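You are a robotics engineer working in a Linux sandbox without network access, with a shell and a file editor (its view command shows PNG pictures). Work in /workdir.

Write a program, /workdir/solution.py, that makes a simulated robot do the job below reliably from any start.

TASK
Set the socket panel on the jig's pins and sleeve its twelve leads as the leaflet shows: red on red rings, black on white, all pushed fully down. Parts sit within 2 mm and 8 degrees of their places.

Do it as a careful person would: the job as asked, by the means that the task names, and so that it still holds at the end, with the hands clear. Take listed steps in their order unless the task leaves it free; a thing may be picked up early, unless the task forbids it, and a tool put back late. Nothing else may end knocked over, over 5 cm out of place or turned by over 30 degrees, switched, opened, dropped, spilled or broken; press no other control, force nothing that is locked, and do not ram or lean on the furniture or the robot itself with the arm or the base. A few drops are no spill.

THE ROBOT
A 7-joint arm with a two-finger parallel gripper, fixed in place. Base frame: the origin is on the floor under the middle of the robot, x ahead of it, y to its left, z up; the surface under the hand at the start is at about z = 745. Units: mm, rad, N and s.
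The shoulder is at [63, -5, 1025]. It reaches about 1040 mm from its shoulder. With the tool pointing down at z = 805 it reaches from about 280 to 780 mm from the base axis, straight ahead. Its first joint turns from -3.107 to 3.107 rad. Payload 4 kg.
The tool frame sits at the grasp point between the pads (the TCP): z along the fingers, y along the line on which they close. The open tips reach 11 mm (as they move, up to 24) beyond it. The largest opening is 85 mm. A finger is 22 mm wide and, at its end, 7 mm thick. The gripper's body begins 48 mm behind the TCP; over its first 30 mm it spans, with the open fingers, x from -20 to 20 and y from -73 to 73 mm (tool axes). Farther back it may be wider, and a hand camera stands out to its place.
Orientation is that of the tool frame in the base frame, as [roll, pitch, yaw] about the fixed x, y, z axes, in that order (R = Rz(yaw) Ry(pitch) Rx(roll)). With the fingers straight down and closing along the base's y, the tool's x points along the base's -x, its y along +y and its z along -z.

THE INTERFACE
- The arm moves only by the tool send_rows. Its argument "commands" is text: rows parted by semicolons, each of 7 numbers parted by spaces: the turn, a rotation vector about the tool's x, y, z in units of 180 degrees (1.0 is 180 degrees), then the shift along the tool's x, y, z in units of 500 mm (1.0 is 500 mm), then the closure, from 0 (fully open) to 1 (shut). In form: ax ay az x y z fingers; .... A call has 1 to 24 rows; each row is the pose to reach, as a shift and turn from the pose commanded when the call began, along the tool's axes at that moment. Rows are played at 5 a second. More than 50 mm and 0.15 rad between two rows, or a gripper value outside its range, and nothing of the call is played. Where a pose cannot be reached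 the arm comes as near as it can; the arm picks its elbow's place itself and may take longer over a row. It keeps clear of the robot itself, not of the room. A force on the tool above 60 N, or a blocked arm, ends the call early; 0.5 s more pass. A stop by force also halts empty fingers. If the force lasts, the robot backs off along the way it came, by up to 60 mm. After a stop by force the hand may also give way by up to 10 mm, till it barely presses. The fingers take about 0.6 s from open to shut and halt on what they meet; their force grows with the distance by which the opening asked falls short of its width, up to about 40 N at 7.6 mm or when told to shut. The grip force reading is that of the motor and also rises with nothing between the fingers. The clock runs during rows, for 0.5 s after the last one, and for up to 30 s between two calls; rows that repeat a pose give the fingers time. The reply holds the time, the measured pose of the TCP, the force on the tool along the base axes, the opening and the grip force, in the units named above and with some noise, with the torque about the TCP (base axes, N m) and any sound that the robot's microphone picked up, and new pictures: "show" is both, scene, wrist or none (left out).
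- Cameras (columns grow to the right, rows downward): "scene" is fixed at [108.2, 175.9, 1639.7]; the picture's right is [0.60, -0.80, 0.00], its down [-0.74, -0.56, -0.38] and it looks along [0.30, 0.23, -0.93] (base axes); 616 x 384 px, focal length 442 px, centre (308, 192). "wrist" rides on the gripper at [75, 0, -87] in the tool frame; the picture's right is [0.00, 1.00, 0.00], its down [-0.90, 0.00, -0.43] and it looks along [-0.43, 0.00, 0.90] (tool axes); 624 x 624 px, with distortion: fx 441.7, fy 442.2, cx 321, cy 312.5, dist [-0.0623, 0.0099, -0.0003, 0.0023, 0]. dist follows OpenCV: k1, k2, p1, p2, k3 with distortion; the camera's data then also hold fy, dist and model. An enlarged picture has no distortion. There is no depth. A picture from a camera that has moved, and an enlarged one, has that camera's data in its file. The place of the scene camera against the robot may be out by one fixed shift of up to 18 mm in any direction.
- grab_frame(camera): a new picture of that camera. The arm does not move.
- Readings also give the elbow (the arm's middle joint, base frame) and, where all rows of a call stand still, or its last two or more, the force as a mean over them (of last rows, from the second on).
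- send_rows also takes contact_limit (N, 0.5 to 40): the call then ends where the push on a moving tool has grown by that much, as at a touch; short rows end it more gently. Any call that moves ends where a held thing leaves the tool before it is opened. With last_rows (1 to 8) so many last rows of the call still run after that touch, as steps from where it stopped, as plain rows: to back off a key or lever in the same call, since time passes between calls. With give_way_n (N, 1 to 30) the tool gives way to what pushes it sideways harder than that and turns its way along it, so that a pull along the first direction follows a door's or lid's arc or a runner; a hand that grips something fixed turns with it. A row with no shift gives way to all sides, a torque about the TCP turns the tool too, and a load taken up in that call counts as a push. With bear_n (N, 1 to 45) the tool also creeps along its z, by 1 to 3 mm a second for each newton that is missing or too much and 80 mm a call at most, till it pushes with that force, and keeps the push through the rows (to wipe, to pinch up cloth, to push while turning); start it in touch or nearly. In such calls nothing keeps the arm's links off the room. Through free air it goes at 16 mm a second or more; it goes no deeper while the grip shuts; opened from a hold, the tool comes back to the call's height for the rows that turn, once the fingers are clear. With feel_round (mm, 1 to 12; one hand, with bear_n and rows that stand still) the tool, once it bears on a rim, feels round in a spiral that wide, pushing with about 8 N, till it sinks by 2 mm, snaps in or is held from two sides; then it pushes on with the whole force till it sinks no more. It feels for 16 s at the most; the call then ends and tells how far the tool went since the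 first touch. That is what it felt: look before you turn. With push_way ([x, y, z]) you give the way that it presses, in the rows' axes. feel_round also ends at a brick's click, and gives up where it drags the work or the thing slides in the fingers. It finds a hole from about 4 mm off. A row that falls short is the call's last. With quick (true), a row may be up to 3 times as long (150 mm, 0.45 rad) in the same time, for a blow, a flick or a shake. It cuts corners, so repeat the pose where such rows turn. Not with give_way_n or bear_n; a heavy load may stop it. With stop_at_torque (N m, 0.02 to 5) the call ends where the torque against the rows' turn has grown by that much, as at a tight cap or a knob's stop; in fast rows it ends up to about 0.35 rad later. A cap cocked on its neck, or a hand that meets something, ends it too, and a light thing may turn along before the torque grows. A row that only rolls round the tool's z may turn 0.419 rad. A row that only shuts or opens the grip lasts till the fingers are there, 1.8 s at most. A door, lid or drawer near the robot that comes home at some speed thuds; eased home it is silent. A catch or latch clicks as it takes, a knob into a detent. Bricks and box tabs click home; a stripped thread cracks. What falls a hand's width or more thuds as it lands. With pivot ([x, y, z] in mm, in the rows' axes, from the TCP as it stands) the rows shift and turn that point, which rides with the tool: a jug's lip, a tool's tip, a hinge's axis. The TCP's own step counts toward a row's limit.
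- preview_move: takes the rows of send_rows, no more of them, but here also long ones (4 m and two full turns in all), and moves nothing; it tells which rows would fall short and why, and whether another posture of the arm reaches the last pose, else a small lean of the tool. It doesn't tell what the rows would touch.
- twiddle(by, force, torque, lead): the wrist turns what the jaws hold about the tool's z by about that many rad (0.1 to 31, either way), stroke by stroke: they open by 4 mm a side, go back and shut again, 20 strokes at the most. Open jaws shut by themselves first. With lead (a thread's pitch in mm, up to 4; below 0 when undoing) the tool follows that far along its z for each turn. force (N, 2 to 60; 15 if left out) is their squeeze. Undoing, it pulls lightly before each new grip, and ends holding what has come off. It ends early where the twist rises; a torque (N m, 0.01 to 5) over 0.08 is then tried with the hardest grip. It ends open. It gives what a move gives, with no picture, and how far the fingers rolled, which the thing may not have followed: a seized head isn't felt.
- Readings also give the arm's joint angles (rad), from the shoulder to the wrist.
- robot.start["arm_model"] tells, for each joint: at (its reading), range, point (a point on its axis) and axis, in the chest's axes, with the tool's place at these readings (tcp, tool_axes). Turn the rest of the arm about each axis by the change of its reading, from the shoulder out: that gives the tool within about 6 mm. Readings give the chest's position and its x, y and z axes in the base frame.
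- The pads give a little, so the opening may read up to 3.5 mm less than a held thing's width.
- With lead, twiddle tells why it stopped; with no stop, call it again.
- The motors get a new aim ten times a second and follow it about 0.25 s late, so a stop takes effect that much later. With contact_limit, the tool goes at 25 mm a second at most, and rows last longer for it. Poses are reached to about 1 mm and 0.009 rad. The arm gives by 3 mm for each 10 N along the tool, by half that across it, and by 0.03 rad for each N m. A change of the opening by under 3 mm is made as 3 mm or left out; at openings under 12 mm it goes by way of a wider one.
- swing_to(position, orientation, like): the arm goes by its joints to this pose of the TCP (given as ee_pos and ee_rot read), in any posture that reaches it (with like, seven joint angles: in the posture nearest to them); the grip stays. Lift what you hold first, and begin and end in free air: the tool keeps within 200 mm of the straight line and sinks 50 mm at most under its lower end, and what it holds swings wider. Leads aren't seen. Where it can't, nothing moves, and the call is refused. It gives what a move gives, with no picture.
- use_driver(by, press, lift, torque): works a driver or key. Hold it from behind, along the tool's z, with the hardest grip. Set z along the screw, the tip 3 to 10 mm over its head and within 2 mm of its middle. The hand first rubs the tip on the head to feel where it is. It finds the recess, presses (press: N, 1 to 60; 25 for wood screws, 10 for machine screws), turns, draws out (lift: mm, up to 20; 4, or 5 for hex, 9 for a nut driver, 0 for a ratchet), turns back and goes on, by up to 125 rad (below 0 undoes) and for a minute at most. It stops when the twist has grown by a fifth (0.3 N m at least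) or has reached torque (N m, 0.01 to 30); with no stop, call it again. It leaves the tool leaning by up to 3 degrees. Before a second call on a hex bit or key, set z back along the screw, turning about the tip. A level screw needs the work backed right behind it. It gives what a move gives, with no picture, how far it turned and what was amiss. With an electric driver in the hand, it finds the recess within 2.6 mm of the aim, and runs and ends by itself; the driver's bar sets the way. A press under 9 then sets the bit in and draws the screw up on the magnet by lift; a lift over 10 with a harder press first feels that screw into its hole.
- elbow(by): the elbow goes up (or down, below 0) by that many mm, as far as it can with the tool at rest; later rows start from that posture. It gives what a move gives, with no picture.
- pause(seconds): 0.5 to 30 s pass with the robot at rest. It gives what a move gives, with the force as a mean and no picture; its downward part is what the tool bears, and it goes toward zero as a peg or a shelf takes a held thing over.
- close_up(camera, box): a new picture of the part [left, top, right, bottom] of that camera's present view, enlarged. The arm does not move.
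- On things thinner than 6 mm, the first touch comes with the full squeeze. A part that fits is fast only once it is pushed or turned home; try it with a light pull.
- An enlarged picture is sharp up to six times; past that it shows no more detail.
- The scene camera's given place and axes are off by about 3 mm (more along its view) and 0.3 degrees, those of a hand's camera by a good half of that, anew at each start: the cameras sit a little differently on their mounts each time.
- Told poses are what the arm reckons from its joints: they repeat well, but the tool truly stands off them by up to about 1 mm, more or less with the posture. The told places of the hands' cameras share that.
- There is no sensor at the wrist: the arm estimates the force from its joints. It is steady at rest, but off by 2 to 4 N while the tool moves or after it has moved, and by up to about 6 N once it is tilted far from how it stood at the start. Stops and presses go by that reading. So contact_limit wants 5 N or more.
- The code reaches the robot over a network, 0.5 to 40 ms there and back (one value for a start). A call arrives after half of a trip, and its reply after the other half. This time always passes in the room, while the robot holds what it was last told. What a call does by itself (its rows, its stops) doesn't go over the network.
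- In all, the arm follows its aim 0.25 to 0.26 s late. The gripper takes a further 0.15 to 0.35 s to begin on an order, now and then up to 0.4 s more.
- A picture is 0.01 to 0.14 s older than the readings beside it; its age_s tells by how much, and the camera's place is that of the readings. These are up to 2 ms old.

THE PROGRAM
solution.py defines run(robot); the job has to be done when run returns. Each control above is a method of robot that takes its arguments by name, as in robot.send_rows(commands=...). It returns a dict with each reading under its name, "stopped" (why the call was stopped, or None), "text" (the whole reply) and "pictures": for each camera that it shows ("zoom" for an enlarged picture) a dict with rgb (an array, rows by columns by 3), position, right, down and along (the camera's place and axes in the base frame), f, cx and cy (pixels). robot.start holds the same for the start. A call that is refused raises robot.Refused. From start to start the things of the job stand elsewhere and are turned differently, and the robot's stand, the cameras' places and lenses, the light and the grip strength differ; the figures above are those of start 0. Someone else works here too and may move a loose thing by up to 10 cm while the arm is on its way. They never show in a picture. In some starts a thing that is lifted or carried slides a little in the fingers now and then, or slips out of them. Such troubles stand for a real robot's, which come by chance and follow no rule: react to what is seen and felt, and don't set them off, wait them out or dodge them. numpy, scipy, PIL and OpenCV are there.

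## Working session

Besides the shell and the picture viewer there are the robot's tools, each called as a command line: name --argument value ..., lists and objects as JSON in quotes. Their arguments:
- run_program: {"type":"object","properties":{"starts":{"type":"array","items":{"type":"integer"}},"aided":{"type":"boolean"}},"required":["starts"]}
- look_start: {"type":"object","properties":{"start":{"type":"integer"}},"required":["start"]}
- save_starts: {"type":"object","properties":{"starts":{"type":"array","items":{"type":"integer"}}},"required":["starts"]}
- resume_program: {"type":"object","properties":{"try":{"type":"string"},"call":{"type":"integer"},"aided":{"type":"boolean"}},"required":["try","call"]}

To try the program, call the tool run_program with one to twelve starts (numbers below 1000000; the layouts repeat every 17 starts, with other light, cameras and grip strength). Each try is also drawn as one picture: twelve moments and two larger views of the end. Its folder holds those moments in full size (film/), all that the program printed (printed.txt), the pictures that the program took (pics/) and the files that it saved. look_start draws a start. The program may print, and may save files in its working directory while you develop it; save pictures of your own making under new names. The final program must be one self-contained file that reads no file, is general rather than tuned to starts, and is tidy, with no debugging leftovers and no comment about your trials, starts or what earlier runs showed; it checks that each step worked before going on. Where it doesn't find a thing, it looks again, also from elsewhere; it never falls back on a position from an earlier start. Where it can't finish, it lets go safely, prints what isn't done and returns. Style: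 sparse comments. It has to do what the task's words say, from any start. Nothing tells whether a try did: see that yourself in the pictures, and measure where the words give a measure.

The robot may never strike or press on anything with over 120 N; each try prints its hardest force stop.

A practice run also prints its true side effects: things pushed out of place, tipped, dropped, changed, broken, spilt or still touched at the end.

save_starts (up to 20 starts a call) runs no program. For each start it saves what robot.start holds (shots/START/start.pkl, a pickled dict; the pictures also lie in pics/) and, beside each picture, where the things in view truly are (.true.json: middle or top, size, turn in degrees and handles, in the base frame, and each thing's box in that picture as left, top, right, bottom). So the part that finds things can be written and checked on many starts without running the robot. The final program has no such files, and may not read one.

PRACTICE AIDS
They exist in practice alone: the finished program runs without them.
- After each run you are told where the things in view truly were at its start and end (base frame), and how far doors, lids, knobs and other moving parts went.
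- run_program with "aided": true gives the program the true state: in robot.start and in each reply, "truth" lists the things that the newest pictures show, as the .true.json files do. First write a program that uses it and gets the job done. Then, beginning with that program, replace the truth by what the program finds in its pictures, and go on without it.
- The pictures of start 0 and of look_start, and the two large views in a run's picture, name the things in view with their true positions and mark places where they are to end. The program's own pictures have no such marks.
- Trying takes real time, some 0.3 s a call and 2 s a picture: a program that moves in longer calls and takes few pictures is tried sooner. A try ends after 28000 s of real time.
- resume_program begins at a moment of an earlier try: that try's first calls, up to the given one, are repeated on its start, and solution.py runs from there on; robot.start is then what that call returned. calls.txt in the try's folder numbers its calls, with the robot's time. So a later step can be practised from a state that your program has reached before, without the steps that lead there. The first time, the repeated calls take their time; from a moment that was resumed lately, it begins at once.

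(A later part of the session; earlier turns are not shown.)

```bash
cd /workdir && cat src/a_head.py src/b_see.py src/c_fit.py
```

```text
"""Sets the socket panel on the jig's pins and sleeves its twelve leads.

Lengths are in mm. A place is [x, y, z, heading, tilt]. For the hand, heading is the way its x axis
points and tilt leans the fingers towards it; for a thing, they are those of its long axis.
"""
import copy
import functools
import itertools

import cv2
import numpy as np
from scipy.spatial.transform import Rotation

rad = np.radians
UP = np.array([0, 0, 1.0, 0, 0])

TABLE = 745.0
JIG_SIZE, JIG_BASE, JIG_TOP, PIN_TOP = (226, 82), TABLE + 12, TABLE + 25, TABLE + 33
BLOCK_SIZE, BLOCK_X, RIB_SIZE = (18, 50), 87, (144, 4)
PINS = np.array([[-84.5, -12, 0], [84.5, -12, 0]])
PLATES, PLATE_TOP = (((87, 89), 2), ((151, 89), 4)), TABLE + 10
PANEL_SIZE, PANEL_HEIGHT, BOARD = (180, 50), 11.75, 2.7
LEADS = np.array([[x, y, 0.0] for y in (-13, 13) for x in range(-65, 66, 26)])
LEAD_HEIGHT, RING = 23.25, 6.25
SLEEVE_LENGTH, SLEEVE_RADIUS, RESTING = 20.0, 3.5, 21.1
SLEEVES = {'red': 4, 'black': 8}
LEAFLET_WIDTH, LEAFLET_DEPTH, LEAFLET_HEIGHT, LEAFLET_LEAN = 420, 193, 265, rad(26)
CLUTTER_TOP, HIGH = TABLE + 130, TABLE + 355
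OPEN = 85.0
MAST_AZIMUTH = 1.85


class Trouble(Exception):
    """A step did not work."""


def wrap(angle):
    return (angle + np.pi) % (2 * np.pi) - np.pi


def unit(v):
    return v / np.linalg.norm(v, axis=-1, keepdims=True)


def direction(heading):
    return np.array([np.cos(heading), np.sin(heading), 0.0])


def axes(place):
    c, s, ct, st = np.cos(place[3]), np.sin(place[3]), np.cos(place[4]), np.sin(place[4])
    return np.array([[c * ct, -s, -c * st], [s * ct, c, -s * st], [st, 0, ct]])


def tool_axes(place):
    return axes(place) * [1, -1, -1]


def to_world(place, points):
    return np.asarray(points, float) @ axes(place).T + place[:3]


def to_local(place, points):
    return (np.asarray(points, float) - place[:3]) @ axes(place)


def tool_point(place, points):
    return np.asarray(points, float) @ tool_axes(place).T + place[:3]


def hand_at(point, held, heading, tilt):
    """The hand's place that puts the tool point `held` at `point`."""
    place = np.array([0, 0, 0, heading, tilt], float)
    place[:3] = point - tool_point(place, held)
    return place


def corners(size, centre=(0, 0), z=0.0):
    return np.array([[centre[0] + i * size[0] / 2, centre[1] + j * size[1] / 2, z]
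                     for i, j in ((-1, -1), (1, -1), (1, 1), (-1, 1))])


def apart(a, b):
    return float(np.hypot(a[0] - b[0], a[1] - b[1]))


def fingertip(opening):
    """How far the fingertips reach beyond the TCP."""
    return np.sqrt(57.15 ** 2 - (opening / 2 - 6) ** 2) - 33.05


# ---------------------------------------------------------------- pictures

class View:
    """A picture with its camera, and maps of how green, red, brown, black and white it is."""

    def __init__(self, picture, level=None):
        self.centre = np.array(picture['position'], float)
        self.axes = np.array([picture['right'], picture['down'], picture['along']], float)
        self.focal = np.array([picture['f'], picture.get('fy', picture['f'])], float)
        self.middle = np.array([picture['cx'], picture['cy']], float)
        self.dist = np.array(picture.get('dist', np.zeros(5)), float)
        self.rgb = rgb = cv2.GaussianBlur(np.asarray(picture['rgb'], np.float32), (0, 0), 0.6)
        self.size = np.array(rgb.shape[1::-1])
        r, g, b = cv2.split(rgb)
        top, low = rgb.max(axis=2), rgb.min(axis=2)
        green = (g - np.maximum(r, b)) / (g + 12)
        self.level = level or float(np.median(g[green > 0.15]) if (green > 0.15).mean() > 0.03 else 125)
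        self.maps = {
            'green': green,
            'red': np.minimum(r - g, r + b - 2 * g) / (r + 25),
            'brown': np.minimum(r - g, 2.5 * (g - b)) / (r + 25),
            'black': -np.log((top + 3 * (top - low) + 10) / self.level),
            'dark': -top / self.level,
            'white': low / self.level,
            'ring': r / self.level - 2 * green,
        }
        self.free = np.ones(rgb.shape[:2], np.float32)

    def project(self, points):
        v = (np.asarray(points, float) - self.centre) @ self.axes.T
        n = v[..., :2] / np.maximum(v[..., 2:], 1e-3)
        x, y = n[..., 0], n[..., 1]
        k1, k2, p1, p2, _ = self.dist
        r2 = np.minimum(x * x + y * y, 2.0)
        bend = np.stack([2 * p1 * x * y + p2 * (r2 + 2 * x * x), p1 * (r2 + 2 * y * y) + 2 * p2 * x * y], -1)
        return (n * (1 + k1 * r2 + k2 * r2 * r2)[..., None] + bend) * self.focal + self.middle

    def seen_from(self, position, turn):
        view = copy.copy(self)
        view.centre, view.axes = (self.centre - position) @ turn, self.axes @ turn
        return view

    def scale(self, point):
        return self.focal[0] / ((point - self.centre) @ self.axes[2])

    def at_height(self, point, z):
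        """Where the line of sight through a point is at height z."""
        return self.centre + (point - self.centre) * (z - self.centre[2]) / (point[2] - self.centre[2])

    def read(self, image, pixels):
        pixels = np.clip(pixels, -50, 5000).astype(np.float32)
        image = self.maps[image] if isinstance(image, str) else image
        flat = pixels if pixels.ndim == 3 else pixels.reshape(1, -1, 2)
        return cv2.remap(image, flat, None, cv2.INTER_LINEAR).reshape(pixels.shape[:-1] + image.shape[2:])

    def sample(self, image, points):
        return self.read(image, self.project(points))

    def sees(self, points):
        return self.sample(self.free, points) > 0.99

    def hide(self, points, radius):
        for point, pixel in zip(points, self.project(points)):
            if (point - self.centre) @ self.axes[2] > 25 and np.abs(pixel).max() < 3000:
                cv2.circle(self.free, tuple(int(u) for u in pixel), int(radius * self.scale(point) + 1), 0, -1)


class Grid:
    """Square cells on the table round a point."""

    def __init__(self, centre, half, step):
        self.step, self.n = step, 2 * int(half / step) + 1
        self.origin = np.array(centre[:2], float) - step * (self.n // 2)

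    def points(self, z):
        line = np.arange(self.n) * self.step
        x, y = np.meshgrid(self.origin[0] + line, self.origin[1] + line)
        return np.dstack([x, y, np.full_like(x, z)])

    def cells(self, points):
        return (np.asarray(points)[..., :2] - self.origin) / self.step

    def plan(self, views, z, name):
        """A map as seen from above at height z, averaged over the views, and where it is known."""
        points = self.points(z)
        total, count = np.zeros((2, self.n, self.n), np.float32)
        for view in views:
            pixels = view.project(points)
            seen = view.read(view.free, pixels) > 0.99
            total += view.read(name, pixels) * seen
            count += seen
        return total / np.maximum(count, 1), count > 0

    def matches(self, image, template, reach, turns):
        """The best response of a template (a function of local x and y) per cell, and its heading."""
        line = np.arange(-int(reach / self.step), int(reach / self.step) + 1) * self.step
        x, y = np.meshgrid(line, line)
        best, heading = np.full(image.shape, -np.inf, np.float32), np.zeros(image.shape)
        for turn in turns:
            parts = template(x * np.cos(turn) + y * np.sin(turn), y * np.cos(turn) - x * np.sin(turn))
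            means = [cv2.filter2D(image, -1, (part / part.sum()).astype(np.float32)) for part in parts]
            score = means[0] - np.max(means[1:], axis=0)
            heading[score > best] = turn
            best = np.maximum(best, score)
        return best, heading

    def peaks(self, score, heading, z, least, spacing, most):
        score, found = score.copy(), []
        while len(found) < most and score.max() > least:
            j, i = np.unravel_index(score.argmax(), score.shape)
            found.append((np.r_[self.origin + self.step * np.array([i, j]), z, heading[j, i], 0], float(score[j, i])))
            cv2.circle(score, (int(i), int(j)), int(spacing / self.step), -1e3, -1)
        return found


def box(x, y, size, centre=(0, 0), soft=1.0):
    inside = np.minimum(size[0] / 2 - np.abs(x - centre[0]), size[1] / 2 - np.abs(y - centre[1]))
    return np.clip(inside / soft + 0.5, 0, 1)


def ramp(image, low, high):
    return np.clip((image - low) / (high - low), 0, 1).astype(np.float32)


# ---------------------------------------------------------------- fitting outlines

def segment(a, b, inner, spacing=2.0):
    """Edge samples: each is a point, the edge's direction there, and a point on its inner side."""
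    a, b = np.array(a, float), np.array(b, float)
    count = max(2, int(np.linalg.norm(b - a) / spacing))
    points = a + (np.arange(count)[:, None] + 0.5) / count * (b - a)
    return np.stack(np.broadcast_arrays(points, unit(b - a), np.array(inner, float)), 1)


def rectangle(size, centre=(0, 0), z=0.0):
    c = corners(size, centre, z)
    return np.concatenate([segment(c[i - 1], c[i], [*centre, z])[1:-1] for i in range(4)])


def circle(centre, radius, count=32):
    a = np.arange(count) * 2 * np.pi / count
    out = np.c_[np.cos(a), np.sin(a), 0 * a]
    return np.stack(np.broadcast_arrays(centre + radius * out, np.cross([0, 0, 1], out), centre), 1)


def sleeve_outline(eye):
    """The silhouette of a sleeve that lies along x, seen from eye."""
    half, radius = SLEEVE_LENGTH / 2, SLEEVE_RADIUS
    parts = []
    for end in (-1, 1):
        rim = circle(np.array([0, 0, end * (half - 0.15)]), radius - 0.1, 48)[:, :, [2, 0, 1]]
        sight = eye - rim[:, 0]
        side_seen = (sight * rim[:, 0])[:, 1:].sum(axis=1) > 0
        rim[:, 2] = 0
        parts.append(rim[side_seen != (end * sight[:, 0] > 0)])
    across = np.hypot(eye[1], eye[2])
    for sign in (-1, 1):
        a = np.arctan2(eye[2], eye[1]) + sign * np.arccos(min(1.0, radius / across))
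        y, z = radius * np.cos(a), radius * np.sin(a)
        parts.append(segment([1 - half, y, z], [half - 1, y, z], [0, 0, 0], 0.7))
    return np.concatenate(parts)


def find_edges(view, name, pixels, normals, reach):
    """How far out along each normal the map falls most steeply, and whether there is an edge at all."""
    steps = np.arange(-int(2 * reach) - 3, int(2 * reach) + 4) / 2
    profile = view.read(name, pixels[:, None] + steps[:, None] * normals[:, None])
    fall = (profile[:, :-6] - profile[:, 6:]) * (1 - 0.4 * (steps[3:-3] / reach) ** 2)
    found = steps[3:-3][fall.argmax(axis=1)]
    for _ in range(2):
        window = found[:, None] + np.linspace(-2.5, 2.5, 11)
        colour = view.read(view.rgb, pixels[:, None] + window[..., None] * normals[:, None])
        step = colour[:, 0] - colour[:, -1]
        share = np.einsum('nkc,nc->nk', colour - colour[:, -1:], step) / ((step ** 2).sum(axis=1)[:, None] + 1)
        found = found + np.clip((share.sum(axis=1) - 5.5) / 2, -1.5, 1.5)
    clear = view.read(view.free, pixels + found[:, None] * normals) > 0.99
    return found, clear & (fall.max(axis=1) > 0.08) & (np.linalg.norm(step, axis=1) > 0.1 * view.level)


def fit(views, outline, name, guess, spread, reaches):
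    """Shifts and turns a place, by about `spread` at most, till its outline lies on the views' edges.

    Returns the place and the share of the outline in sight that was found.
    """
    place, spread, swell = np.array(guess, float), np.r_[spread, 0.25], 0.0
    for reach in reaches:
        slopes, misses, widths, in_sight = [], [], [], 0
        for view in views:
            edge = outline(to_local(place, view.centre)) if callable(outline) else outline
            edge = edge[view.sees(to_world(place, edge[:, 0]))] if len(edge) else edge
            if not len(edge):
                continue
            pixels = view.project(to_world(place, edge[:, 0]))
            normals = unit(view.project(to_world(place, edge[:, 0] + 0.05 * edge[:, 1])) - pixels)[:, ::-1] * [1, -1]
            outward = pixels - view.project(to_world(place, edge[:, 2]))
            normals *= np.where((outward * normals).sum(axis=1) < 0, -1, 1)[:, None]
            width = max(reach * view.scale(to_world(place, edge[:, 0].mean(axis=0))), 1.5)
            found, good = find_edges(view, name, pixels, normals, width)
            moved = [((view.project(to_world(place + 1e-3 * d, edge[:, 0])) - pixels) * normals).sum(axis=1) * 1e3
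                     for d in np.eye(5)]
            slopes.append(np.c_[np.transpose(moved), np.ones(len(edge))][good] * spread)
            misses.append(found[good] - swell)
            widths.append(np.full(good.sum(), width))
            in_sight += len(edge)
        if sum(map(len, misses)) < 8:
            return place, 0.0
        slopes, misses, widths = map(np.concatenate, (slopes, misses, widths))
        strayed = np.r_[place - guess, swell] / np.maximum(spread, 1e-9)
        change = np.zeros(6)
        for narrow in (1, 0.5, 0.3, 0.2, 0.2):
            weight = 1 / (1 + ((misses - slopes @ change) / np.maximum(widths * narrow, 0.4)) ** 2) ** 2
            change = np.linalg.solve(slopes.T * weight @ slopes + np.eye(6), slopes.T @ (weight * misses) - strayed)
        place, swell = place + (change * spread)[:5], swell + change[5] * spread[5]
    return place, float((np.abs(misses - slopes @ change) < np.maximum(0.5 * widths, 1.0)).sum() / in_sight)
```

```bash
cd /workdir && cat src/d_find.py src/e_arm.py
```

```text
# ---------------------------------------------------------------- finding the things

JIG_OUTLINE = np.concatenate([rectangle(BLOCK_SIZE, (x, 0)) for x in (-BLOCK_X, BLOCK_X)] + [rectangle(RIB_SIZE)])
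RINGS_OUTLINE = np.concatenate([circle(lead, RING) for lead in LEADS])
HALF_TURN = np.array([0, 0, 0, np.pi, 0])


def turned_to_dark(views, place, name, sign):
    """The place or its half turn: the one where the pin places stand out more on that map."""
    def contrast(p):
        spots = to_world(p, (PINS[:, None] + corners((2, 2))).reshape(-1, 3))
        return sign * np.mean(np.concatenate([view.sample(name, spots)[view.sees(spots)] for view in views]))
    return max(place, place + HALF_TURN, key=contrast)


def find_jig(views):
    def template(x, y):
        blocks = box(np.abs(x), y, (14, 46), (BLOCK_X, 0), 4)
        return (box(x, y, (220, 76), soft=4) - box(np.abs(x), y, (28, 60), (BLOCK_X, 0), 4),
                box(x, y, (256, 112), soft=4) - box(x, y, (234, 90), soft=4), 0.001 + blocks)
    grid = Grid(np.mean([view.centre for view in views], axis=0), 520, 4)
    brown, _ = grid.plan(views, JIG_BASE, 'brown')
    score, heading = grid.matches(ramp(brown, 0.06, 0.16), template, 142, rad(np.arange(0, 180, 3)))
    for guess, _ in grid.peaks(score, heading, JIG_TOP, 0.25, 60, 3):
        place, share = fit(views, JIG_OUTLINE, 'white', guess, [8, 8, 2, 0.1, 0], (9, 5, 2, 1))
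        if share > 0.6 and any(view.sees(to_world(place, corners((190, 50)))).all() for view in views):
            return turned_to_dark(views, place, 'white', -1)
    return None


def find_plates(views, jig):
    grid = Grid(jig, 480, 3)
    grey = ramp(grid.plan(views, PLATE_TOP, 'white')[0], 0.7, 0.95) * ramp(grid.plan(views, PLATE_TOP, 'green')[0], 0.12, 0.06)
    plates = []
    for size, columns in PLATES:
        def template(x, y):
            rim = box(x, y, np.add(size, 20), soft=3) - box(x, y, np.add(size, 4), soft=3)
            return box(x, y, size, soft=3), rim * (np.abs(x) > size[0] / 2), rim * (np.abs(y) > size[1] / 2)
        score, heading = grid.matches(grey, template, 104, jig[3] + rad(np.arange(-45, 45, 3)))
        for guess, _ in grid.peaks(score, heading, PLATE_TOP, 0.68, 100, 1):
            plates.append((fit(views, rectangle(size), 'white', guess, [4, 4, 0, 0.05, 0], (4, 2, 1))[0], size, columns))
    return plates


def find_leaflet(views):
    """The middle of the leaflet's foot; it leans back along the place's y."""
    def template(x, y):
        return (box(x, y, (LEAFLET_WIDTH, 20), (0, 10), 4), box(x, y, (LEAFLET_WIDTH, 12), (0, -6), 4),
                box(np.abs(x), y, (20, 12), (LEAFLET_WIDTH / 2 + 10, 6), 4))
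    grid = Grid(np.mean([view.centre for view in views], axis=0), 620, 4)
    paper = ramp(grid.plan(views, TABLE, 'white')[0], 0.9, 1.3)
    facing = np.arctan2(grid.origin[1] + 620, grid.origin[0] + 620) - np.pi / 2
    score, heading = grid.matches(paper, template, 236, facing + rad(np.arange(-60, 60, 1.5)))
    foot = segment([-LEAFLET_WIDTH / 2, 0, 0], [LEAFLET_WIDTH / 2, 0, 0], [0, 50, 0], 5)
    for guess, _ in grid.peaks(score, heading, TABLE, 0.6, 100, 1):
        return fit(views, foot, 'white', guess, [4, 4, 0, 0.03, 0], (6, 3))[0]
    return None


def find_panel(views, near, half, z):
    def template(x, y):
        distance = np.min([np.hypot(x - lead[0], y - lead[1]) for lead in LEADS], axis=0)
        rings = np.clip(RING - distance, 0, 1)
        return rings, box(x, y, (170, 50)) * np.clip(distance - RING - 2, 0, 1)
    grid = Grid(near, half, 3)
    image = ramp(grid.plan(views, z, 'ring')[0], 0.5, 1.2)
    score, heading = grid.matches(image, template, 90, rad(np.arange(0, 180, 3)))
    for guess, _ in grid.peaks(score, heading, z, 0.35, 60, 3):
        place, share = fit(views, RINGS_OUTLINE, 'ring', guess, [4, 4, 3, 0.05, 0], (4, 2, 1, 1))
        if share > 0.5:
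            return turned_to_dark(views, place, 'black', 1)
    return None


def sits_on(panel, seat):
    return bool((np.abs(to_local(seat, to_world(panel, PINS)) - PINS) < [3.5, 3.5, 1.8]).all())


def spot_sleeves(view, near, half, z):
    """Sleeves that seem to lie at height z: a list of colour, place and score."""
    def template(x, y):
        return (box(x, y, (18, 5.5), soft=1.5), box(x, y, (18, 2.5), (0, 6.5), 1.5), box(x, y, (18, 2.5), (0, -6.5), 1.5),
                box(np.abs(x), y, (3, 6), (13.5, 0), 1.5))
    grid = Grid(near, half, 1.5)
    found = []
    for colour, knees, levels in (('red', (0.2, 0.42), (0, 1)), ('black', (-0.35, 0.15, 1.0), (0, 1, 2.4))):
        image, known = grid.plan([view], z, colour)
        score, heading = grid.matches(np.interp(image, knees, levels).astype(np.float32), template, 16.5, rad(np.arange(0, 180, 15)))
        score[cv2.erode(known.astype(np.uint8), np.ones((11, 11), np.uint8)) == 0] = 0
        found += [(colour, place, value) for place, value in grid.peaks(score, heading, z, 0.3, 5, 60)]
    return found


def centre_line(place, count=9):
    return to_world(place, np.linspace(-7, 7, count)[:, None] * [1, 0, 0])


def has_colour(views, colour, points):
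    seen = [[np.median(view.sample(name, points)[view.sees(points)]) for name in ('red', 'green', 'brown', 'black')]
            for view in views if view.sees(points).mean() > 0.5]
    if not seen:
        return False
    red, green, brown, black = np.median(seen, axis=0)
    return red > 0.3 if colour == 'red' else abs(green) < 0.12 and brown < 0.09 and black > -0.5


def lies_at(views, place, colour):
    return has_colour(views, colour, to_world(place, [[x, y, 0] for x in range(-7, 8, 2) for y in (-2, -1, 1, 2)]))


def stands_on(view, lead, colour):
    return has_colour([view], colour, np.concatenate([circle(lead + [0, 0, height], 2.3, 12)[:, 0] for height in (16, 19)]))


def find_fingers(views):
    """How far the open fingers seem to be from where they are, in views given in the tool's axes."""
    half, tip = OPEN / 2, fingertip(OPEN)
    edges = np.concatenate([segment([-6, half, tip], [5, half, tip], [0, half, 0], 0.5),
                            segment([-11, half, tip - 7], [-11, half, tip - 30], [0, half, 0], 1.0),
                            segment([10.3, half + 1, tip - 1.8], [10.3, half + 5, tip - 1.8], [0, half + 3, 0], 0.2)])
    place, share = fit(views, np.concatenate([edges, edges * [1, -1, 1]]), 'dark', np.zeros(5), [3, 3, 3, 0, 0], (3.5, 2, 1, 0.6))
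    return place[:3] if share > 0.4 else None


# ---------------------------------------------------------------- the arm

def shell(x, y, z, spacing):
    """Points on the faces of a box in the tool's axes and of its mirror image."""
    lines = [np.linspace(a, b, int(abs(b - a) / spacing) + 2) for a, b in (x, y, z)]
    points = np.stack(np.meshgrid(*lines), -1).reshape(-1, 3)
    points = points[((points == points.min(axis=0)) | (points == points.max(axis=0))).any(axis=1)]
    return np.r_[points, points * [1, -1, 1]]


@functools.cache
def finger_points(opening, closed, spacing=1.5):
    """The room that the fingers take while they shut from one opening to another."""
    tip, half = fingertip(closed), opening / 2
    return np.r_[shell((-11, 11), (closed / 2, half + 7), (tip - 37, tip), spacing),
                 shell((-7.2, 7.2), (half + 7, half + 13.5), (tip - 37, fingertip(opening) - 5.2), spacing)]


@functools.cache
def linkage_points(opening):
    tip, half = fingertip(opening), opening / 2
    return np.r_[shell((-13, 13), (half, half + 17), (tip - 45, tip - 37), 5),
                 shell((-13, 13), (half * 0.75, half + 30), (tip - 60, tip - 45), 5),
                 shell((-17, 17), (half * 0.6, 60 + opening / 7), (-66, tip - 62), 5)]


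@functools.cache
def hand_points(opening):
    """The whole hand with its cameras, and the wrist."""
    a, z = np.meshgrid(np.linspace(0, 2 * np.pi, 24), np.arange(-80, -350, -15))
    radius = np.where(z > -230, 39, 52)
    camera = shell((0, 24), (0, 12.5), (-26, 0), 12) @ Rotation.from_euler('y', -25, degrees=True).as_matrix().T
    return np.r_[linkage_points(opening)[::5],
                 shell((-20, 20), (0, 64 + opening / 9), (-100, -50), 14),
                 shell((-53, -30), (0, 17), (-120, -83), 14),
                 shell((30, 82), (0, 46), (-165, -137), 14),
                 shell((30, 80), (0, 12.5), (-137, -98), 14),
                 camera + [68, 0, -92],
                 np.c_[(radius * np.cos(a)).ravel(), (radius * np.sin(a)).ravel(), z.ravel()]]


def line(start, end, step=35.0, turn=0.125):
    change = end - start
    count = max(1, int(np.ceil(max(np.linalg.norm(change[:3]) / step, np.hypot(change[3], change[4]) / turn))))
    return [start + change * (i + 1) / count for i in range(count)]


class Arm:
    """Keeps track of the pose last commanded, which all rows count from."""

    def __init__(self, robot):
        self.robot = robot
        model = robot.start['arm_model']
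        points = np.array(model['point']) @ np.array(robot.start['chest axes']) + robot.start['chest position']
        self.shoulder = np.r_[points[0, :2], points[1, 2]]
        self.links = (np.linalg.norm(points[3] - points[1]), np.linalg.norm(points[5] - points[3]),
                      np.linalg.norm(np.subtract(model['tcp'], model['point'][5])))
        self.low, self.high = np.array(model['range']).T
        self.opening, self.level, self.calibrated = OPEN, None, False
        self.note(robot.start)
        self.aim, self.aim_axes = self.place, self.axes
        self.lens = View(robot.start['pictures']['wrist']).seen_from(self.position, self.axes)

    def note(self, reply):
        self.reply, self.width, self.joints = reply, reply['width'], np.array(reply['joint angles'])
        self.position = np.array(reply['ee_pos'], float)
        self.axes = turn = Rotation.from_euler('xyz', reply['ee_rot']).as_matrix()
        self.place = np.r_[self.position, np.arctan2(turn[0, 1], -turn[1, 1]), np.arctan2(turn[2, 0], -turn[2, 2])]

    def where(self, points):
        return np.asarray(points, float) @ self.axes.T + self.position

    def azimuth(self, place):
        return np.arctan2(place[1] - self.shoulder[1], place[0] - self.shoulder[0])

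    def posture(self, place):
        """Joint angles for a place with the elbow up, and how far they are from the joints' ends."""
        upper, fore, hand = self.links
        turn = tool_axes(place)
        wrist = place[:3] - hand * turn[:, 2] - self.shoulder
        span = np.linalg.norm(wrist)
        if not abs(upper - fore) < span < upper + fore:
            return None, -1.0
        bend = np.arccos((span ** 2 - upper ** 2 - fore ** 2) / (2 * upper * fore))
        lean = np.arccos((span ** 2 + upper ** 2 - fore ** 2) / (2 * span * upper))
        side = unit(np.cross([0, 0, 1], wrist))
        swivel = np.linspace(-0.45, 0.45, 7)[:, None]
        z = np.cos(lean) * unit(wrist) + np.sin(lean) * (np.cos(swivel) * np.cross(unit(wrist), side) + np.sin(swivel) * side)
        y = unit(np.cross(z, wrist))
        arm = Rotation.from_matrix(np.stack([np.cross(y, z), y, z], axis=2))
        rest = (arm * Rotation.from_rotvec([0, bend, 0])).inv() * Rotation.from_matrix(turn * [-1, -1, 1])
        a, b = arm.as_euler('ZYZ'), rest.as_euler('ZYZ')
        angles = np.c_[a[:, :2], -a[:, 2], np.full(len(a), bend), -b[:, 0], b[:, 1], -b[:, 2]]
        room = np.minimum(np.minimum(angles - self.low, self.high - angles).min(axis=1), angles[:, 5] - 0.1)
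        room = np.minimum(room, min(bend - 0.25, MAST_AZIMUTH - np.arctan2(wrist[1], wrist[0])))
        best = np.argmax(np.minimum(room, 0.4) - 0.2 * np.abs(swivel[:, 0]))
        return angles[best], float(room[best])

    def unwrapped(self, goal):
        """The goal, with a heading that is reached from here without passing the end of the last joint."""
        def wound(place, joint):
            return self.azimuth(place) + joint + wrap(place[3] - self.azimuth(place) - joint)
        goal = np.array(goal, float)
        angles, _ = self.posture(goal)
        turn = wound(goal, 0 if angles is None else angles[6]) - wound(self.aim, self.joints[6])
        goal[3] = self.aim[3] + (wrap(turn) if abs(wrap(turn)) < 0.1 else turn)
        return goal

    def commands(self, places):
        rows, turn = [], np.zeros(3)
        for place in places:
            short = Rotation.from_matrix(self.aim_axes.T @ tool_axes(place)).as_rotvec() / np.pi
            long = short * (1 - 2 / max(np.linalg.norm(short), 1e-6))
            turn = long if np.linalg.norm(turn) > 0.5 and long @ turn > short @ turn else short
            shift = (place[:3] - self.aim[:3]) @ self.aim_axes / 500
            rows.append(' '.join(f'{v:.6f}' for v in (*turn, *shift, 1 - self.opening / OPEN)))
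        return '; '.join(rows)

    def can_follow(self, places):
        some = [places[i] for i in sorted(set(np.linspace(0, len(places) - 1, 24).round().astype(int)))]
        return not self.robot.preview_move(commands=self.commands(some)).get('would fall short')

    def play(self, places, **options):
        """Follows the places; returns False where a touch ended that."""
        for i in range(0, len(places), 22):
            part = places[i:i + 22]
            self.note(self.robot.send_rows(commands=self.commands(part), **options))
            short = 'out of reach' in self.reply['text']
            if short or (self.reply['stopped'] and not options):
                self.aim, self.aim_axes = self.place, self.axes
                raise Trouble('the arm fell short' if short else f"the arm was stopped: {self.reply['stopped']}")
            way = part[-1] - self.aim
            way[3] = wrap(way[3])
            if self.reply['stopped'] and way[:3].any():
                self.aim = self.aim + way * ((self.position - self.aim[:3]) @ way[:3]) / (way[:3] @ way[:3])
            else:
                self.aim = part[-1].copy()
            self.aim_axes = tool_axes(self.aim)
            if self.reply['stopped']:
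                return False
        return True

    def move(self, goal, step=35.0):
        places = line(self.aim, self.unwrapped(goal), step)
        self.play(places + places[-1:] * 2)

    def feel(self, goal, step=1.5, limit=6.0):
        """Moves slowly towards goal; returns whether something was touched on the way."""
        free = self.play(line(self.aim, self.unwrapped(goal), step), contact_limit=limit)
        return not free or np.linalg.norm(self.position - self.aim[:3]) > 3.5

    def lower(self, goal, point, free, feeling=()):
        """Comes down on goal by way of some heights, each step making up for the last one's error at a tool point.

        Returns how high above its goal that point is at the end, and whether something was touched.
        """
        bias, touched = np.zeros(5), False
        for height in (*free, *feeling):
            wanted = goal + UP * height
            if height in free:
                touched = not self.play(line(self.aim, self.unwrapped(wanted + bias), 5) + [wanted + bias] * 2, contact_limit=15)
            else:
                touched = self.feel(wanted + bias)
            if touched:
                break
            bias[:3] += tool_point(wanted, point) - self.where(point)
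            bias[3:] += wrap(wanted - self.place)[3:]
        return (self.where(point) - tool_point(goal, point))[2], touched

    def rise(self, height, step=15.0):
        self.move(self.aim + UP * height, step)

    def swing(self, goal):
        angles = Rotation.from_matrix(tool_axes(goal)).as_euler('xyz')
        try:
            self.note(self.robot.swing_to(position=goal[:3].tolist(), orientation=angles.tolist(),
                                          like=self.posture(goal)[0].tolist()))
        except self.robot.Refused:
            return
        self.aim, self.aim_axes = self.place, self.axes

    def raise_elbow(self):
        wanted, _ = self.posture(self.aim)
        if wanted is not None and self.joints[1] > 0 and abs(self.joints[2] - wanted[2]) > 0.6:
            self.note(self.robot.elbow(by=300))

    def folded(self):
        return self.joints[1] < 0 or self.joints[5] < 0

    def unfold(self):
        """Swings a shoulder or wrist that is bent backwards round, high above the table."""
        self.rise(max(0, HIGH + 20 - self.aim[2]), 35)
        for azimuth, radius in itertools.product(self.azimuth(self.aim) + np.array([0, 0.3, -0.3]), (500, 420, 340)):
            if self.folded():
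                self.swing(np.r_[self.shoulder[:2] + radius * direction(azimuth)[:2], HIGH + 20, azimuth, 0])

    def grip(self, opening):
        if opening != self.opening:
            self.opening = opening
            self.play([self.aim] * 3)

    def mounted(self, view):
        """Places a view by the tool's own reading, so that what is seen and where the hand goes agree."""
        view.centre, view.axes = self.where(self.lens.centre), self.lens.axes @ self.axes.T
        return view

    def view(self, picture):
        view = self.mounted(View(picture, self.level))
        opening = max(0, round(self.width))
        view.hide(self.where(finger_points(opening, opening, 3)), 1.6)
        view.hide(self.where(np.r_[linkage_points(opening), shell((0, 19), (0, 32), (-60, -56), 4)]), 3)
        return view

    def look(self):
        picture = self.robot.grab_frame(camera='wrist')['pictures']['wrist']
        if not self.calibrated and self.width > OPEN - 1:
            self.calibrate(View(picture))
        return self.view(picture)

    def zoom(self, point, across):
        """An enlarged picture that spans about so many mm round a point."""
        lens = self.mounted(copy.copy(self.lens))
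        half = np.clip(across / 2 * lens.scale(point), 52, lens.size.min() / 2)
        middle = np.clip(lens.project(point), half, lens.size - half)
        frame = [int(v) for v in (*(middle - half), *(middle + half))]
        return self.view(self.robot.close_up(camera='wrist', box=frame)['pictures']['zoom'])

    def calibrate(self, view):
        """Takes the light level from a view of the table, and the camera's true place from the open fingers in it."""
        view.centre, view.axes, self.level = self.lens.centre, self.lens.axes, view.level
        offset = find_fingers([view])
        if offset is not None:
            self.lens.centre, self.calibrated = self.lens.centre - offset, True
```

```bash
cd /workdir && cat src/f_world.py src/g_plan.py
```

```text
# ---------------------------------------------------------------- what stands on the table

class Sleeve:
    def __init__(self, colour, place):
        self.colour, self.place, self.inspected, self.failed = colour, place, False, []


class World:
    """The things seen so far, as columns that stand on the table."""

    def __init__(self):
        self.jig = self.panel = self.leaflet = self.grid = None
        self.plates, self.sleeves, self.sleeved = [], [], set()

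    def leads(self):
        return to_world(self.panel, LEADS)

    def floors(self):
        """What a sleeve can lie on, highest first: place, size and top."""
        floors = [(self.jig, JIG_SIZE, JIG_BASE)] + [(place, size, PLATE_TOP) for place, size, _ in self.plates]
        if self.panel is not None:
            floors.append((self.panel, PANEL_SIZE, self.panel[2]))
        return sorted(floors, key=lambda floor: -floor[2])

    def floor(self, point, margin=0.0):
        for place, size, top in self.floors():
            if (np.abs(to_local(place, point[:3])[:2]) < np.divide(size, 2) + margin).all():
                return top
        return TABLE

    def columns(self, without=None):
        """Rows of x, y, heading, half length, half width and top."""
        rows = []

        def add(place, spots, size, top):
            for x, y, _ in (to_world(place, [*spot[:2], 0]) for spot in spots):
                rows.append((x, y, place[3], size[0] / 2, size[1] / 2, top))
        add(self.jig, [(0, 0)], JIG_SIZE, JIG_BASE)
        add(self.jig, [(-BLOCK_X, 0), (BLOCK_X, 0)], BLOCK_SIZE, JIG_TOP)
        add(self.jig, [(0, 0)], RIB_SIZE, JIG_TOP)
        add(self.jig, PINS, (4.5, 4.5), PIN_TOP)
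        for place, size, count in self.plates:
            add(place, [(0, 0)], size, PLATE_TOP)
            add(place, [(32 * (i + 0.5 - count / 2), y) for i in range(count) for y in (-18, 18)], (2, 2), PLATE_TOP + 7)
        if self.panel is not None and without is not self.panel:
            add(self.panel, [(0, 0)], PANEL_SIZE, self.panel[2])
            add(self.panel, LEADS, (2, 2), self.panel[2] + LEAD_HEIGHT)
            add(self.panel, LEADS[list(self.sleeved)], (7, 7), self.panel[2] + RESTING)
        for sleeve in self.sleeves:
            if sleeve is not without:
                add(sleeve.place, [(0, 0)], (SLEEVE_LENGTH, 2 * SLEEVE_RADIUS), sleeve.place[2] + SLEEVE_RADIUS)
        return np.array(rows)

    def leaflet_gap(self, points):
        if self.leaflet is None:
            return np.full(points.shape[:-1], np.inf)
        x, y, z = np.moveaxis(to_local(self.leaflet, points), -1, 0)
        return np.max([np.abs(x) - LEAFLET_WIDTH / 2, z * np.sin(LEAFLET_LEAN) - y * np.cos(LEAFLET_LEAN),
                       y - LEAFLET_DEPTH, z - LEAFLET_HEIGHT], axis=0)

    def tall_gap(self, points):
        """How far points are from the leaflet and from things that are not part of the job."""
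        i, j = np.clip(self.grid.cells(points).round().astype(int), 0, self.grid.n - 1).T
        return min(self.leaflet_gap(points).min(), np.maximum(self.to_clutter[j, i], points[:, 2] - CLUTTER_TOP).min())

    def map_clutter(self, views):
        """Marks what covers the table in every view and is none of the known things."""
        self.grid = grid = Grid(self.jig, 700, 5)
        points = grid.points(TABLE)
        green, seen = np.zeros((2, grid.n, grid.n), bool)
        for view in views:
            visible = view.sees(points) & ~self.behind_leaflet(view, points)
            green |= visible & (view.sample('green', points) > 0.07)
            seen |= visible
        table = np.zeros(green.shape, np.uint8)
        cv2.fillConvexPoly(table, cv2.convexHull(cv2.findNonZero(opened(green, 5))), 1)
        known = np.zeros(green.shape, np.uint8)
        for place, size, _ in self.floors():
            cv2.fillConvexPoly(known, grid.cells(to_world(place, corners(np.add(size, 40)))).round().astype(np.int32), 1)
        clutter = opened(seen & ~green & (known == 0) & (cv2.erode(table, np.ones((5, 5), np.uint8)) > 0), 5)
        self.to_clutter = cv2.distanceTransform(1 - clutter, cv2.DIST_L2, 5) * grid.step - 15
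        self.to_edge = cv2.distanceTransform(table, cv2.DIST_L2, 5) * grid.step

    def behind_leaflet(self, view, points):
        steps = np.linspace(0, 0.8, 17).reshape(-1, *[1] * points.ndim)
        return self.leaflet_gap(points + steps * (view.centre - points)).min(axis=0) < 4

    def behind_sleeved(self, view, point):
        return any(apart(view.at_height(point, self.panel[2] + height), self.leads()[i]) < 5
                   for i in self.sleeved for height in (0, 5, 10, 15, 20))

    def on_table(self, point, margin):
        i, j = np.clip(self.grid.cells(point).round().astype(int), 0, self.grid.n - 1)
        return self.to_edge[j, i] > margin and self.to_clutter[j, i] > 0


def opened(mask, size):
    return cv2.morphologyEx(mask.astype(np.uint8), cv2.MORPH_OPEN, np.ones((size, size), np.uint8))


def gap(columns, points, most=25.0):
    """How far the nearest point is from the columns; below zero where one is inside."""
    points = points[points[:, 2] < columns[:, 5].max(initial=0) + most]
    if not len(points):
        return most
    low, high = points.min(axis=0), points.max(axis=0)
    reach = np.hypot(columns[:, 3], columns[:, 4])[:, None] + most
    near = (columns[:, :2] + reach > low[:2]).all(axis=1) & (columns[:, :2] - reach < high[:2]).all(axis=1)
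    x, y, heading, length, width, top = columns[near & (columns[:, 5] + most > low[2])].T[:, :, None]
    dx, dy = points[:, 0] - x, points[:, 1] - y
    out = np.array([np.abs(dx * np.cos(heading) + dy * np.sin(heading)) - length,
                    np.abs(dy * np.cos(heading) - dx * np.sin(heading)) - width, points[:, 2] - top])
    distance = np.linalg.norm(np.maximum(out, 0), axis=0) + np.minimum(out.max(axis=0), 0)
    return float(distance.min(initial=most))


def settle_sleeve(views, world, colour, guess):
    """Fits a sleeve that the first view shows at guess, trying each thing that it may lie on."""
    best, best_share = None, 0.0
    for top in {TABLE, *(floor[2] for floor in world.floors())}:
        place = np.r_[views[0].at_height(guess[:3], top + SLEEVE_RADIUS), guess[3], 0]
        if top in (world.floor(place, 4), world.floor(place, -4)):
            place, share = fit(views, sleeve_outline, colour, place, [3, 3, 0, 0.3, 0], (4, 2.5, 1.5, 1))
            if top != world.floor(place, 2) or any(world.floor(point) > top for point in centre_line(place)):
                share *= 0.7
            if share > best_share:
                best, best_share = place, share
    return best, best_share


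def find_sleeves(views, world):
    """The loose sleeves, the clearest first."""
    def is_new(line):
        return all(np.linalg.norm((line[:, None] - centre_line(other.place))[..., :2], axis=2).min() > 4.5
                   for other in sleeves)
    spotted, sleeves = [], []
    for view in views:
        middle = view.at_height(view.centre + view.axes[2], TABLE)
        for colour, guess, score in spot_sleeves(view, middle, view.centre[2] - TABLE, TABLE + SLEEVE_RADIUS):
            if world.on_table(guess, 0) and not world.behind_leaflet(view, guess[:3]) and not world.behind_sleeved(view, guess[:3]):
                spotted.append((score * unit(view.centre - guess[:3])[2], colour, guess, view))
    for score, colour, guess, view in sorted(spotted, key=lambda spot: -spot[0]):
        if is_new(guess[None, :3]) and lies_at([view], guess, colour):
            near = [view] + [other for other in views if other is not view and unit(other.centre - guess[:3])[2] > 0.7]
            place, share = settle_sleeve(near, world, colour, guess)
            if share > 0.5 and is_new(centre_line(place)) and lies_at(near, place, colour):
                sleeves.append(Sleeve(colour, place))
    return sleeves

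# ---------------------------------------------------------------- planning

PICK_TILT, MOUNT_TILT, PICK_LEAD = rad(-30), rad(60), 6.5
HOVER = 60.0
TIP = np.array([0, 0, fingertip(0)])
HELD = TIP + [11 - 7.3, 0, 0]
MOUTH = HELD + SLEEVE_LENGTH / 2 * np.array([-np.cos(PICK_TILT), 0, -np.sin(PICK_TILT)])
PRESS_POINT = TIP + [12.3, 0, 0]
TIGHT, SNUG, ROOMY = 0.6, 1.2, 3.5


class Grasp:
    """A way to take a thing: the hand's turn and tilt, and where its lowest point goes beside the thing's middle."""

    def __init__(self, turn, tilt, ahead, aside, width, spare, depth, worth=0.0):
        self.turn, self.tilt, self.ahead, self.aside, self.depth, self.worth = turn, tilt, ahead, aside, depth, worth
        self.width, self.opening, self.margin = round(width), round(width + spare, 1), spare / 2 - abs(aside)
        self.ready = (tilt, ahead, width) == (PICK_TILT, PICK_LEAD, 2 * SLEEVE_RADIUS)

    def hand(self, place):
        heading = place[3] + self.turn
        point = place[:3] + self.ahead * direction(heading) + self.aside * direction(heading + np.pi / 2)
        low = [-11 * np.sign(self.tilt), 0, fingertip(self.width)]
        return hand_at(point - [0, 0, self.depth], low, heading, self.tilt)


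def sleeve_grasps():
    """Across the sleeve, by its ends, or askew; only the first kind holds it ready for a lead."""
    ways = [(0, PICK_TILT, PICK_LEAD, 2.0)]
    ways += [(0, rad(tilt), ahead, 0) for tilt, ahead in ((0, 0), (0, 7), (0, -7), (0, 12), (0, -12), (30, -2), (-30, 2))]
    ways += [(90, rad(tilt), ahead, 0) for tilt, ahead in ((0, 0), (0, 4), (0, -4), (25, -2), (-25, 2), (40, -1), (0, 7), (0, -7))]
    ways += [(0, 0, ahead, -0.3) for ahead in (16, -16)] + [(90, 0, ahead, -0.6) for ahead in (9, -9)]
    ways += [(turn, 0, ahead, -0.6) for turn in (15, -15, 78, -78, 30, -30, 66, -66, 45, -45, 55, -55) for ahead in (0, 4.5, -4.5)]
    ways += [(turn, rad(tilt), ahead, -0.8) for tilt, ahead in ((25, -2), (-25, 2), (40, -0.5), (52, 1))
             for turn in (0, 90, 15, -15, 78, -78, 66, -66, 30, -30)]
    for (turn, tilt, ahead, worth), (spare, aside), flip in itertools.product(
            ways, ((9, 0), (5.5, 0), (5.5, 1.3), (5.5, -1.3), (5.5, 2), (5.5, -2)), (0, np.pi)):
        width = SLEEVE_LENGTH * abs(np.sin(rad(turn))) + 2 * SLEEVE_RADIUS * np.cos(rad(turn))
        yield Grasp(rad(turn) + flip, tilt, ahead, aside, width, spare, SLEEVE_RADIUS - 0.5, worth)


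def panel_grasps():
    for tilt, ahead, depth, spare, turn in itertools.product(
            (0, rad(15), rad(-15)), (0, 13, -13, 26, -26, 39, -39, 52, -52), (5.5, 3.5), (14, 6), (0, np.pi)):
        yield Grasp(turn, tilt, ahead - 11 * np.sign(tilt), 0, PANEL_SIZE[1], spare, depth + 8 * abs(tilt))


def hand_gap(world, columns, place, opening, load=()):
    """How much room the hand has, apart from the fingertips."""
    points = tool_point(place, np.vstack([hand_points(opening), *load]))
    return min(gap(columns, points), points[:, 2].min() - TABLE, world.tall_gap(points) - 8)


def usable(arm, world, columns, place, opening, lift=HOVER):
    return (hand_gap(world, columns, place, opening) > 4 and world.tall_gap(tool_point(place, finger_points(opening, opening, 6))) > 2
            and min(arm.posture(place)[1], arm.posture(place + UP * lift)[1]) > 0.1)


def plan_grasp(arm, world, thing, place, grasps, failed=()):
    """The first of the grasps with room to spare, else the one with the most."""
    def rank(grasp):
        if grasp.margin < TIGHT:
            return -np.inf
        repeats = sum((grasp.turn, grasp.tilt, grasp.ahead) == (other.turn, other.tilt, other.ahead) for other in failed)
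        return min(grasp.margin, 2 * SNUG) + min(grasp.worth, 4 * (grasp.margin - SNUG)) - 1.5 * repeats
    columns = world.columns(without=thing)
    best, best_rank, fits = None, -np.inf, {}
    for grasp in grasps:
        way = grasp.turn, grasp.tilt, grasp.ahead
        if rank(grasp) > best_rank and fits.get(way, True):
            hand = grasp.hand(place)
            higher = columns[columns[:, 5] > place[2] - grasp.depth]
            grasp.margin = min(grasp.margin, gap(higher, tool_point(hand, finger_points(grasp.opening, grasp.width)), 5))
            if rank(grasp) > best_rank:
                fits[way] = usable(arm, world, columns, hand, grasp.opening)
                if fits[way]:
                    best, best_rank = grasp, rank(grasp)
    return best


def plan_spot(arm, world, grasp, near):
    """A free place on the table to lay a held sleeve, from which it can be taken ready for a lead."""
    columns = world.columns()
    spots = Grid(world.jig, 400, 20).points(TABLE + SLEEVE_RADIUS).reshape(-1, 3)
    home = to_world(world.jig, [0, -90, 0])
    for spot in sorted(spots, key=lambda spot: apart(spot, near) + 2 * apart(spot, home)):
        if world.on_table(spot, 60) and gap(columns, spot[None], 50) > 36 and world.tall_gap(spot[None]) > 50:
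            for turn in (0, 0.8, -0.8, 1.6, -1.6, 2.4, -2.4, 3.1):
                place = np.r_[spot, near[3] + turn, 0]
                ready = [other for other in sleeve_grasps() if other.ready and other.margin > ROOMY]
                if usable(arm, world, columns, grasp.hand(place), grasp.opening) and plan_grasp(arm, world, None, place, ready):
                    return place
    raise Trouble('there is no free place to lay a sleeve')


def plan_roll(arm, world, sleeve):
    """Where shut fingertips bear on a wedged sleeve, and the shift of theirs that rolls it out the farthest."""
    columns = world.columns(without=sleeve)
    place, tip = sleeve.place, np.array([0, 0, fingertip(0)])
    top = place[:3] + [0, 0, SLEEVE_RADIUS]
    walls, higher = columns[columns[:, 5] > place[2]], columns[columns[:, 5] > top[2] + 0.5]
    options = []
    for way in (direction(place[3] + np.pi / 2), direction(place[3] - np.pi / 2)):
        openness = []
        for distance in range(16):
            points = centre_line(place, 3) + distance * way
            gaps = [gap(walls, point[None]) for point in points]
            if world.floor(points[1], -3) != world.floor(place) or (distance and min(gaps) < min(least, 4) - 0.3):
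                break
            least = min(gaps) if not distance else least
            openness.append(np.mean(gaps))
        for turn, ahead, aside in itertools.product(np.arange(12) * np.pi / 6, np.arange(-9, 9.1, 1.5), (0, 3, -3, 6, -6)):
            hand = hand_at(top + ahead * way + aside * direction(place[3]), tip, place[3] + turn, 0)
            under = top - np.arange(-1, 17)[:, None, None] * way + [[2], [-2]] * direction(place[3])
            covered = (np.abs(to_local(hand, under)[..., :2]) < (11, 7)).all(axis=(1, 2))
            distance = min(np.argmin(np.r_[covered, False]) - 2, len(openness) - 1)
            if distance > 0:
                options.append((openness[distance] - openness[0] - 0.1 * abs(aside), hand, np.r_[2 * distance * way, 0, 0]))
    for gain, hand, shift in sorted(options, key=lambda option: -option[0]):
        if (gain > 0.3 and all(gap(higher, tool_point(hand + k * shift - UP * 0.3, finger_points(0, 0)), 5) > 0.9 for k in (0, 0.5, 1))
                and usable(arm, world, columns, hand, 0) and usable(arm, world, columns, hand + shift, 0)):
            return hand, shift
    return None


def routes(arm, world, goal, load):
    """Ways to a place that keep the hand and its load clear, the lowest and shortest first.

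    The hand turns far only while it is upright, since the wrist may else flip over.
    """
    def room(place):
        return hand_gap(world, columns, place, arm.opening, [finger_points(arm.opening, arm.opening, 6), *load])
    columns, start, goal = world.columns(), arm.aim, arm.unwrapped(goal)
    least = min(12, room(start) - 1, room(goal) - 1)
    azimuth = min((arm.azimuth(start) + arm.azimuth(goal)) / 2, MAST_AZIMUTH - 0.5)
    upright = abs(goal[3] - start[3]) > 0.5 and np.abs([start[4], goal[4]]).max() > 0.1
    for rise, radius in sorted(itertools.product((0, 30, 70, 130, 220), (0, 560, 440)), key=lambda way: way[0] + 80 * bool(way[1])):
        z = min(start[2], goal[2]) + rise
        first, last = (np.r_[place[:2], max(z, place[2]), place[3:]] for place in (start, goal)) if rise else (start, goal)
        if radius:
            middle = [np.r_[arm.shoulder[:2] + radius * direction(azimuth)[:2], max(z, TABLE + 110)]] * 2
        else:
            middle = [first[:3] + share * (last - first)[:3] for share in (0.25, 0.75)]
        turning = [np.r_[middle[0], start[3], 0], np.r_[middle[1], goal[3], 0]] if upright or radius else []
        stops = [start, first, *turning, last, goal]
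        path = [place for a, b in zip(stops, stops[1:]) if np.abs(b - a).max() > 1e-6 for place in line(a, b)] or [goal]
        if all(room(place) > least and arm.posture(place)[1] > 0 for place in path[:-1]):
            yield path


def plan_mount(arm, world, tip):
    """The heading along or across the rows of leads that suits the arm best for putting on a sleeve."""
    columns = world.columns()
    options = []
    for quarter in range(4):
        hand = hand_at(tip, MOUTH, world.panel[3] + quarter * np.pi / 2, MOUNT_TILT)
        if usable(arm, world, columns, hand - UP * 8, 12, 45):
            options.append((min(arm.posture(hand)[1], 0.5) - 0.15 * (quarter % 2) - 0.01 * quarter, hand[3]))
    if not options:
        raise Trouble('the arm cannot reach a lead')
    return max(options)[1]
```

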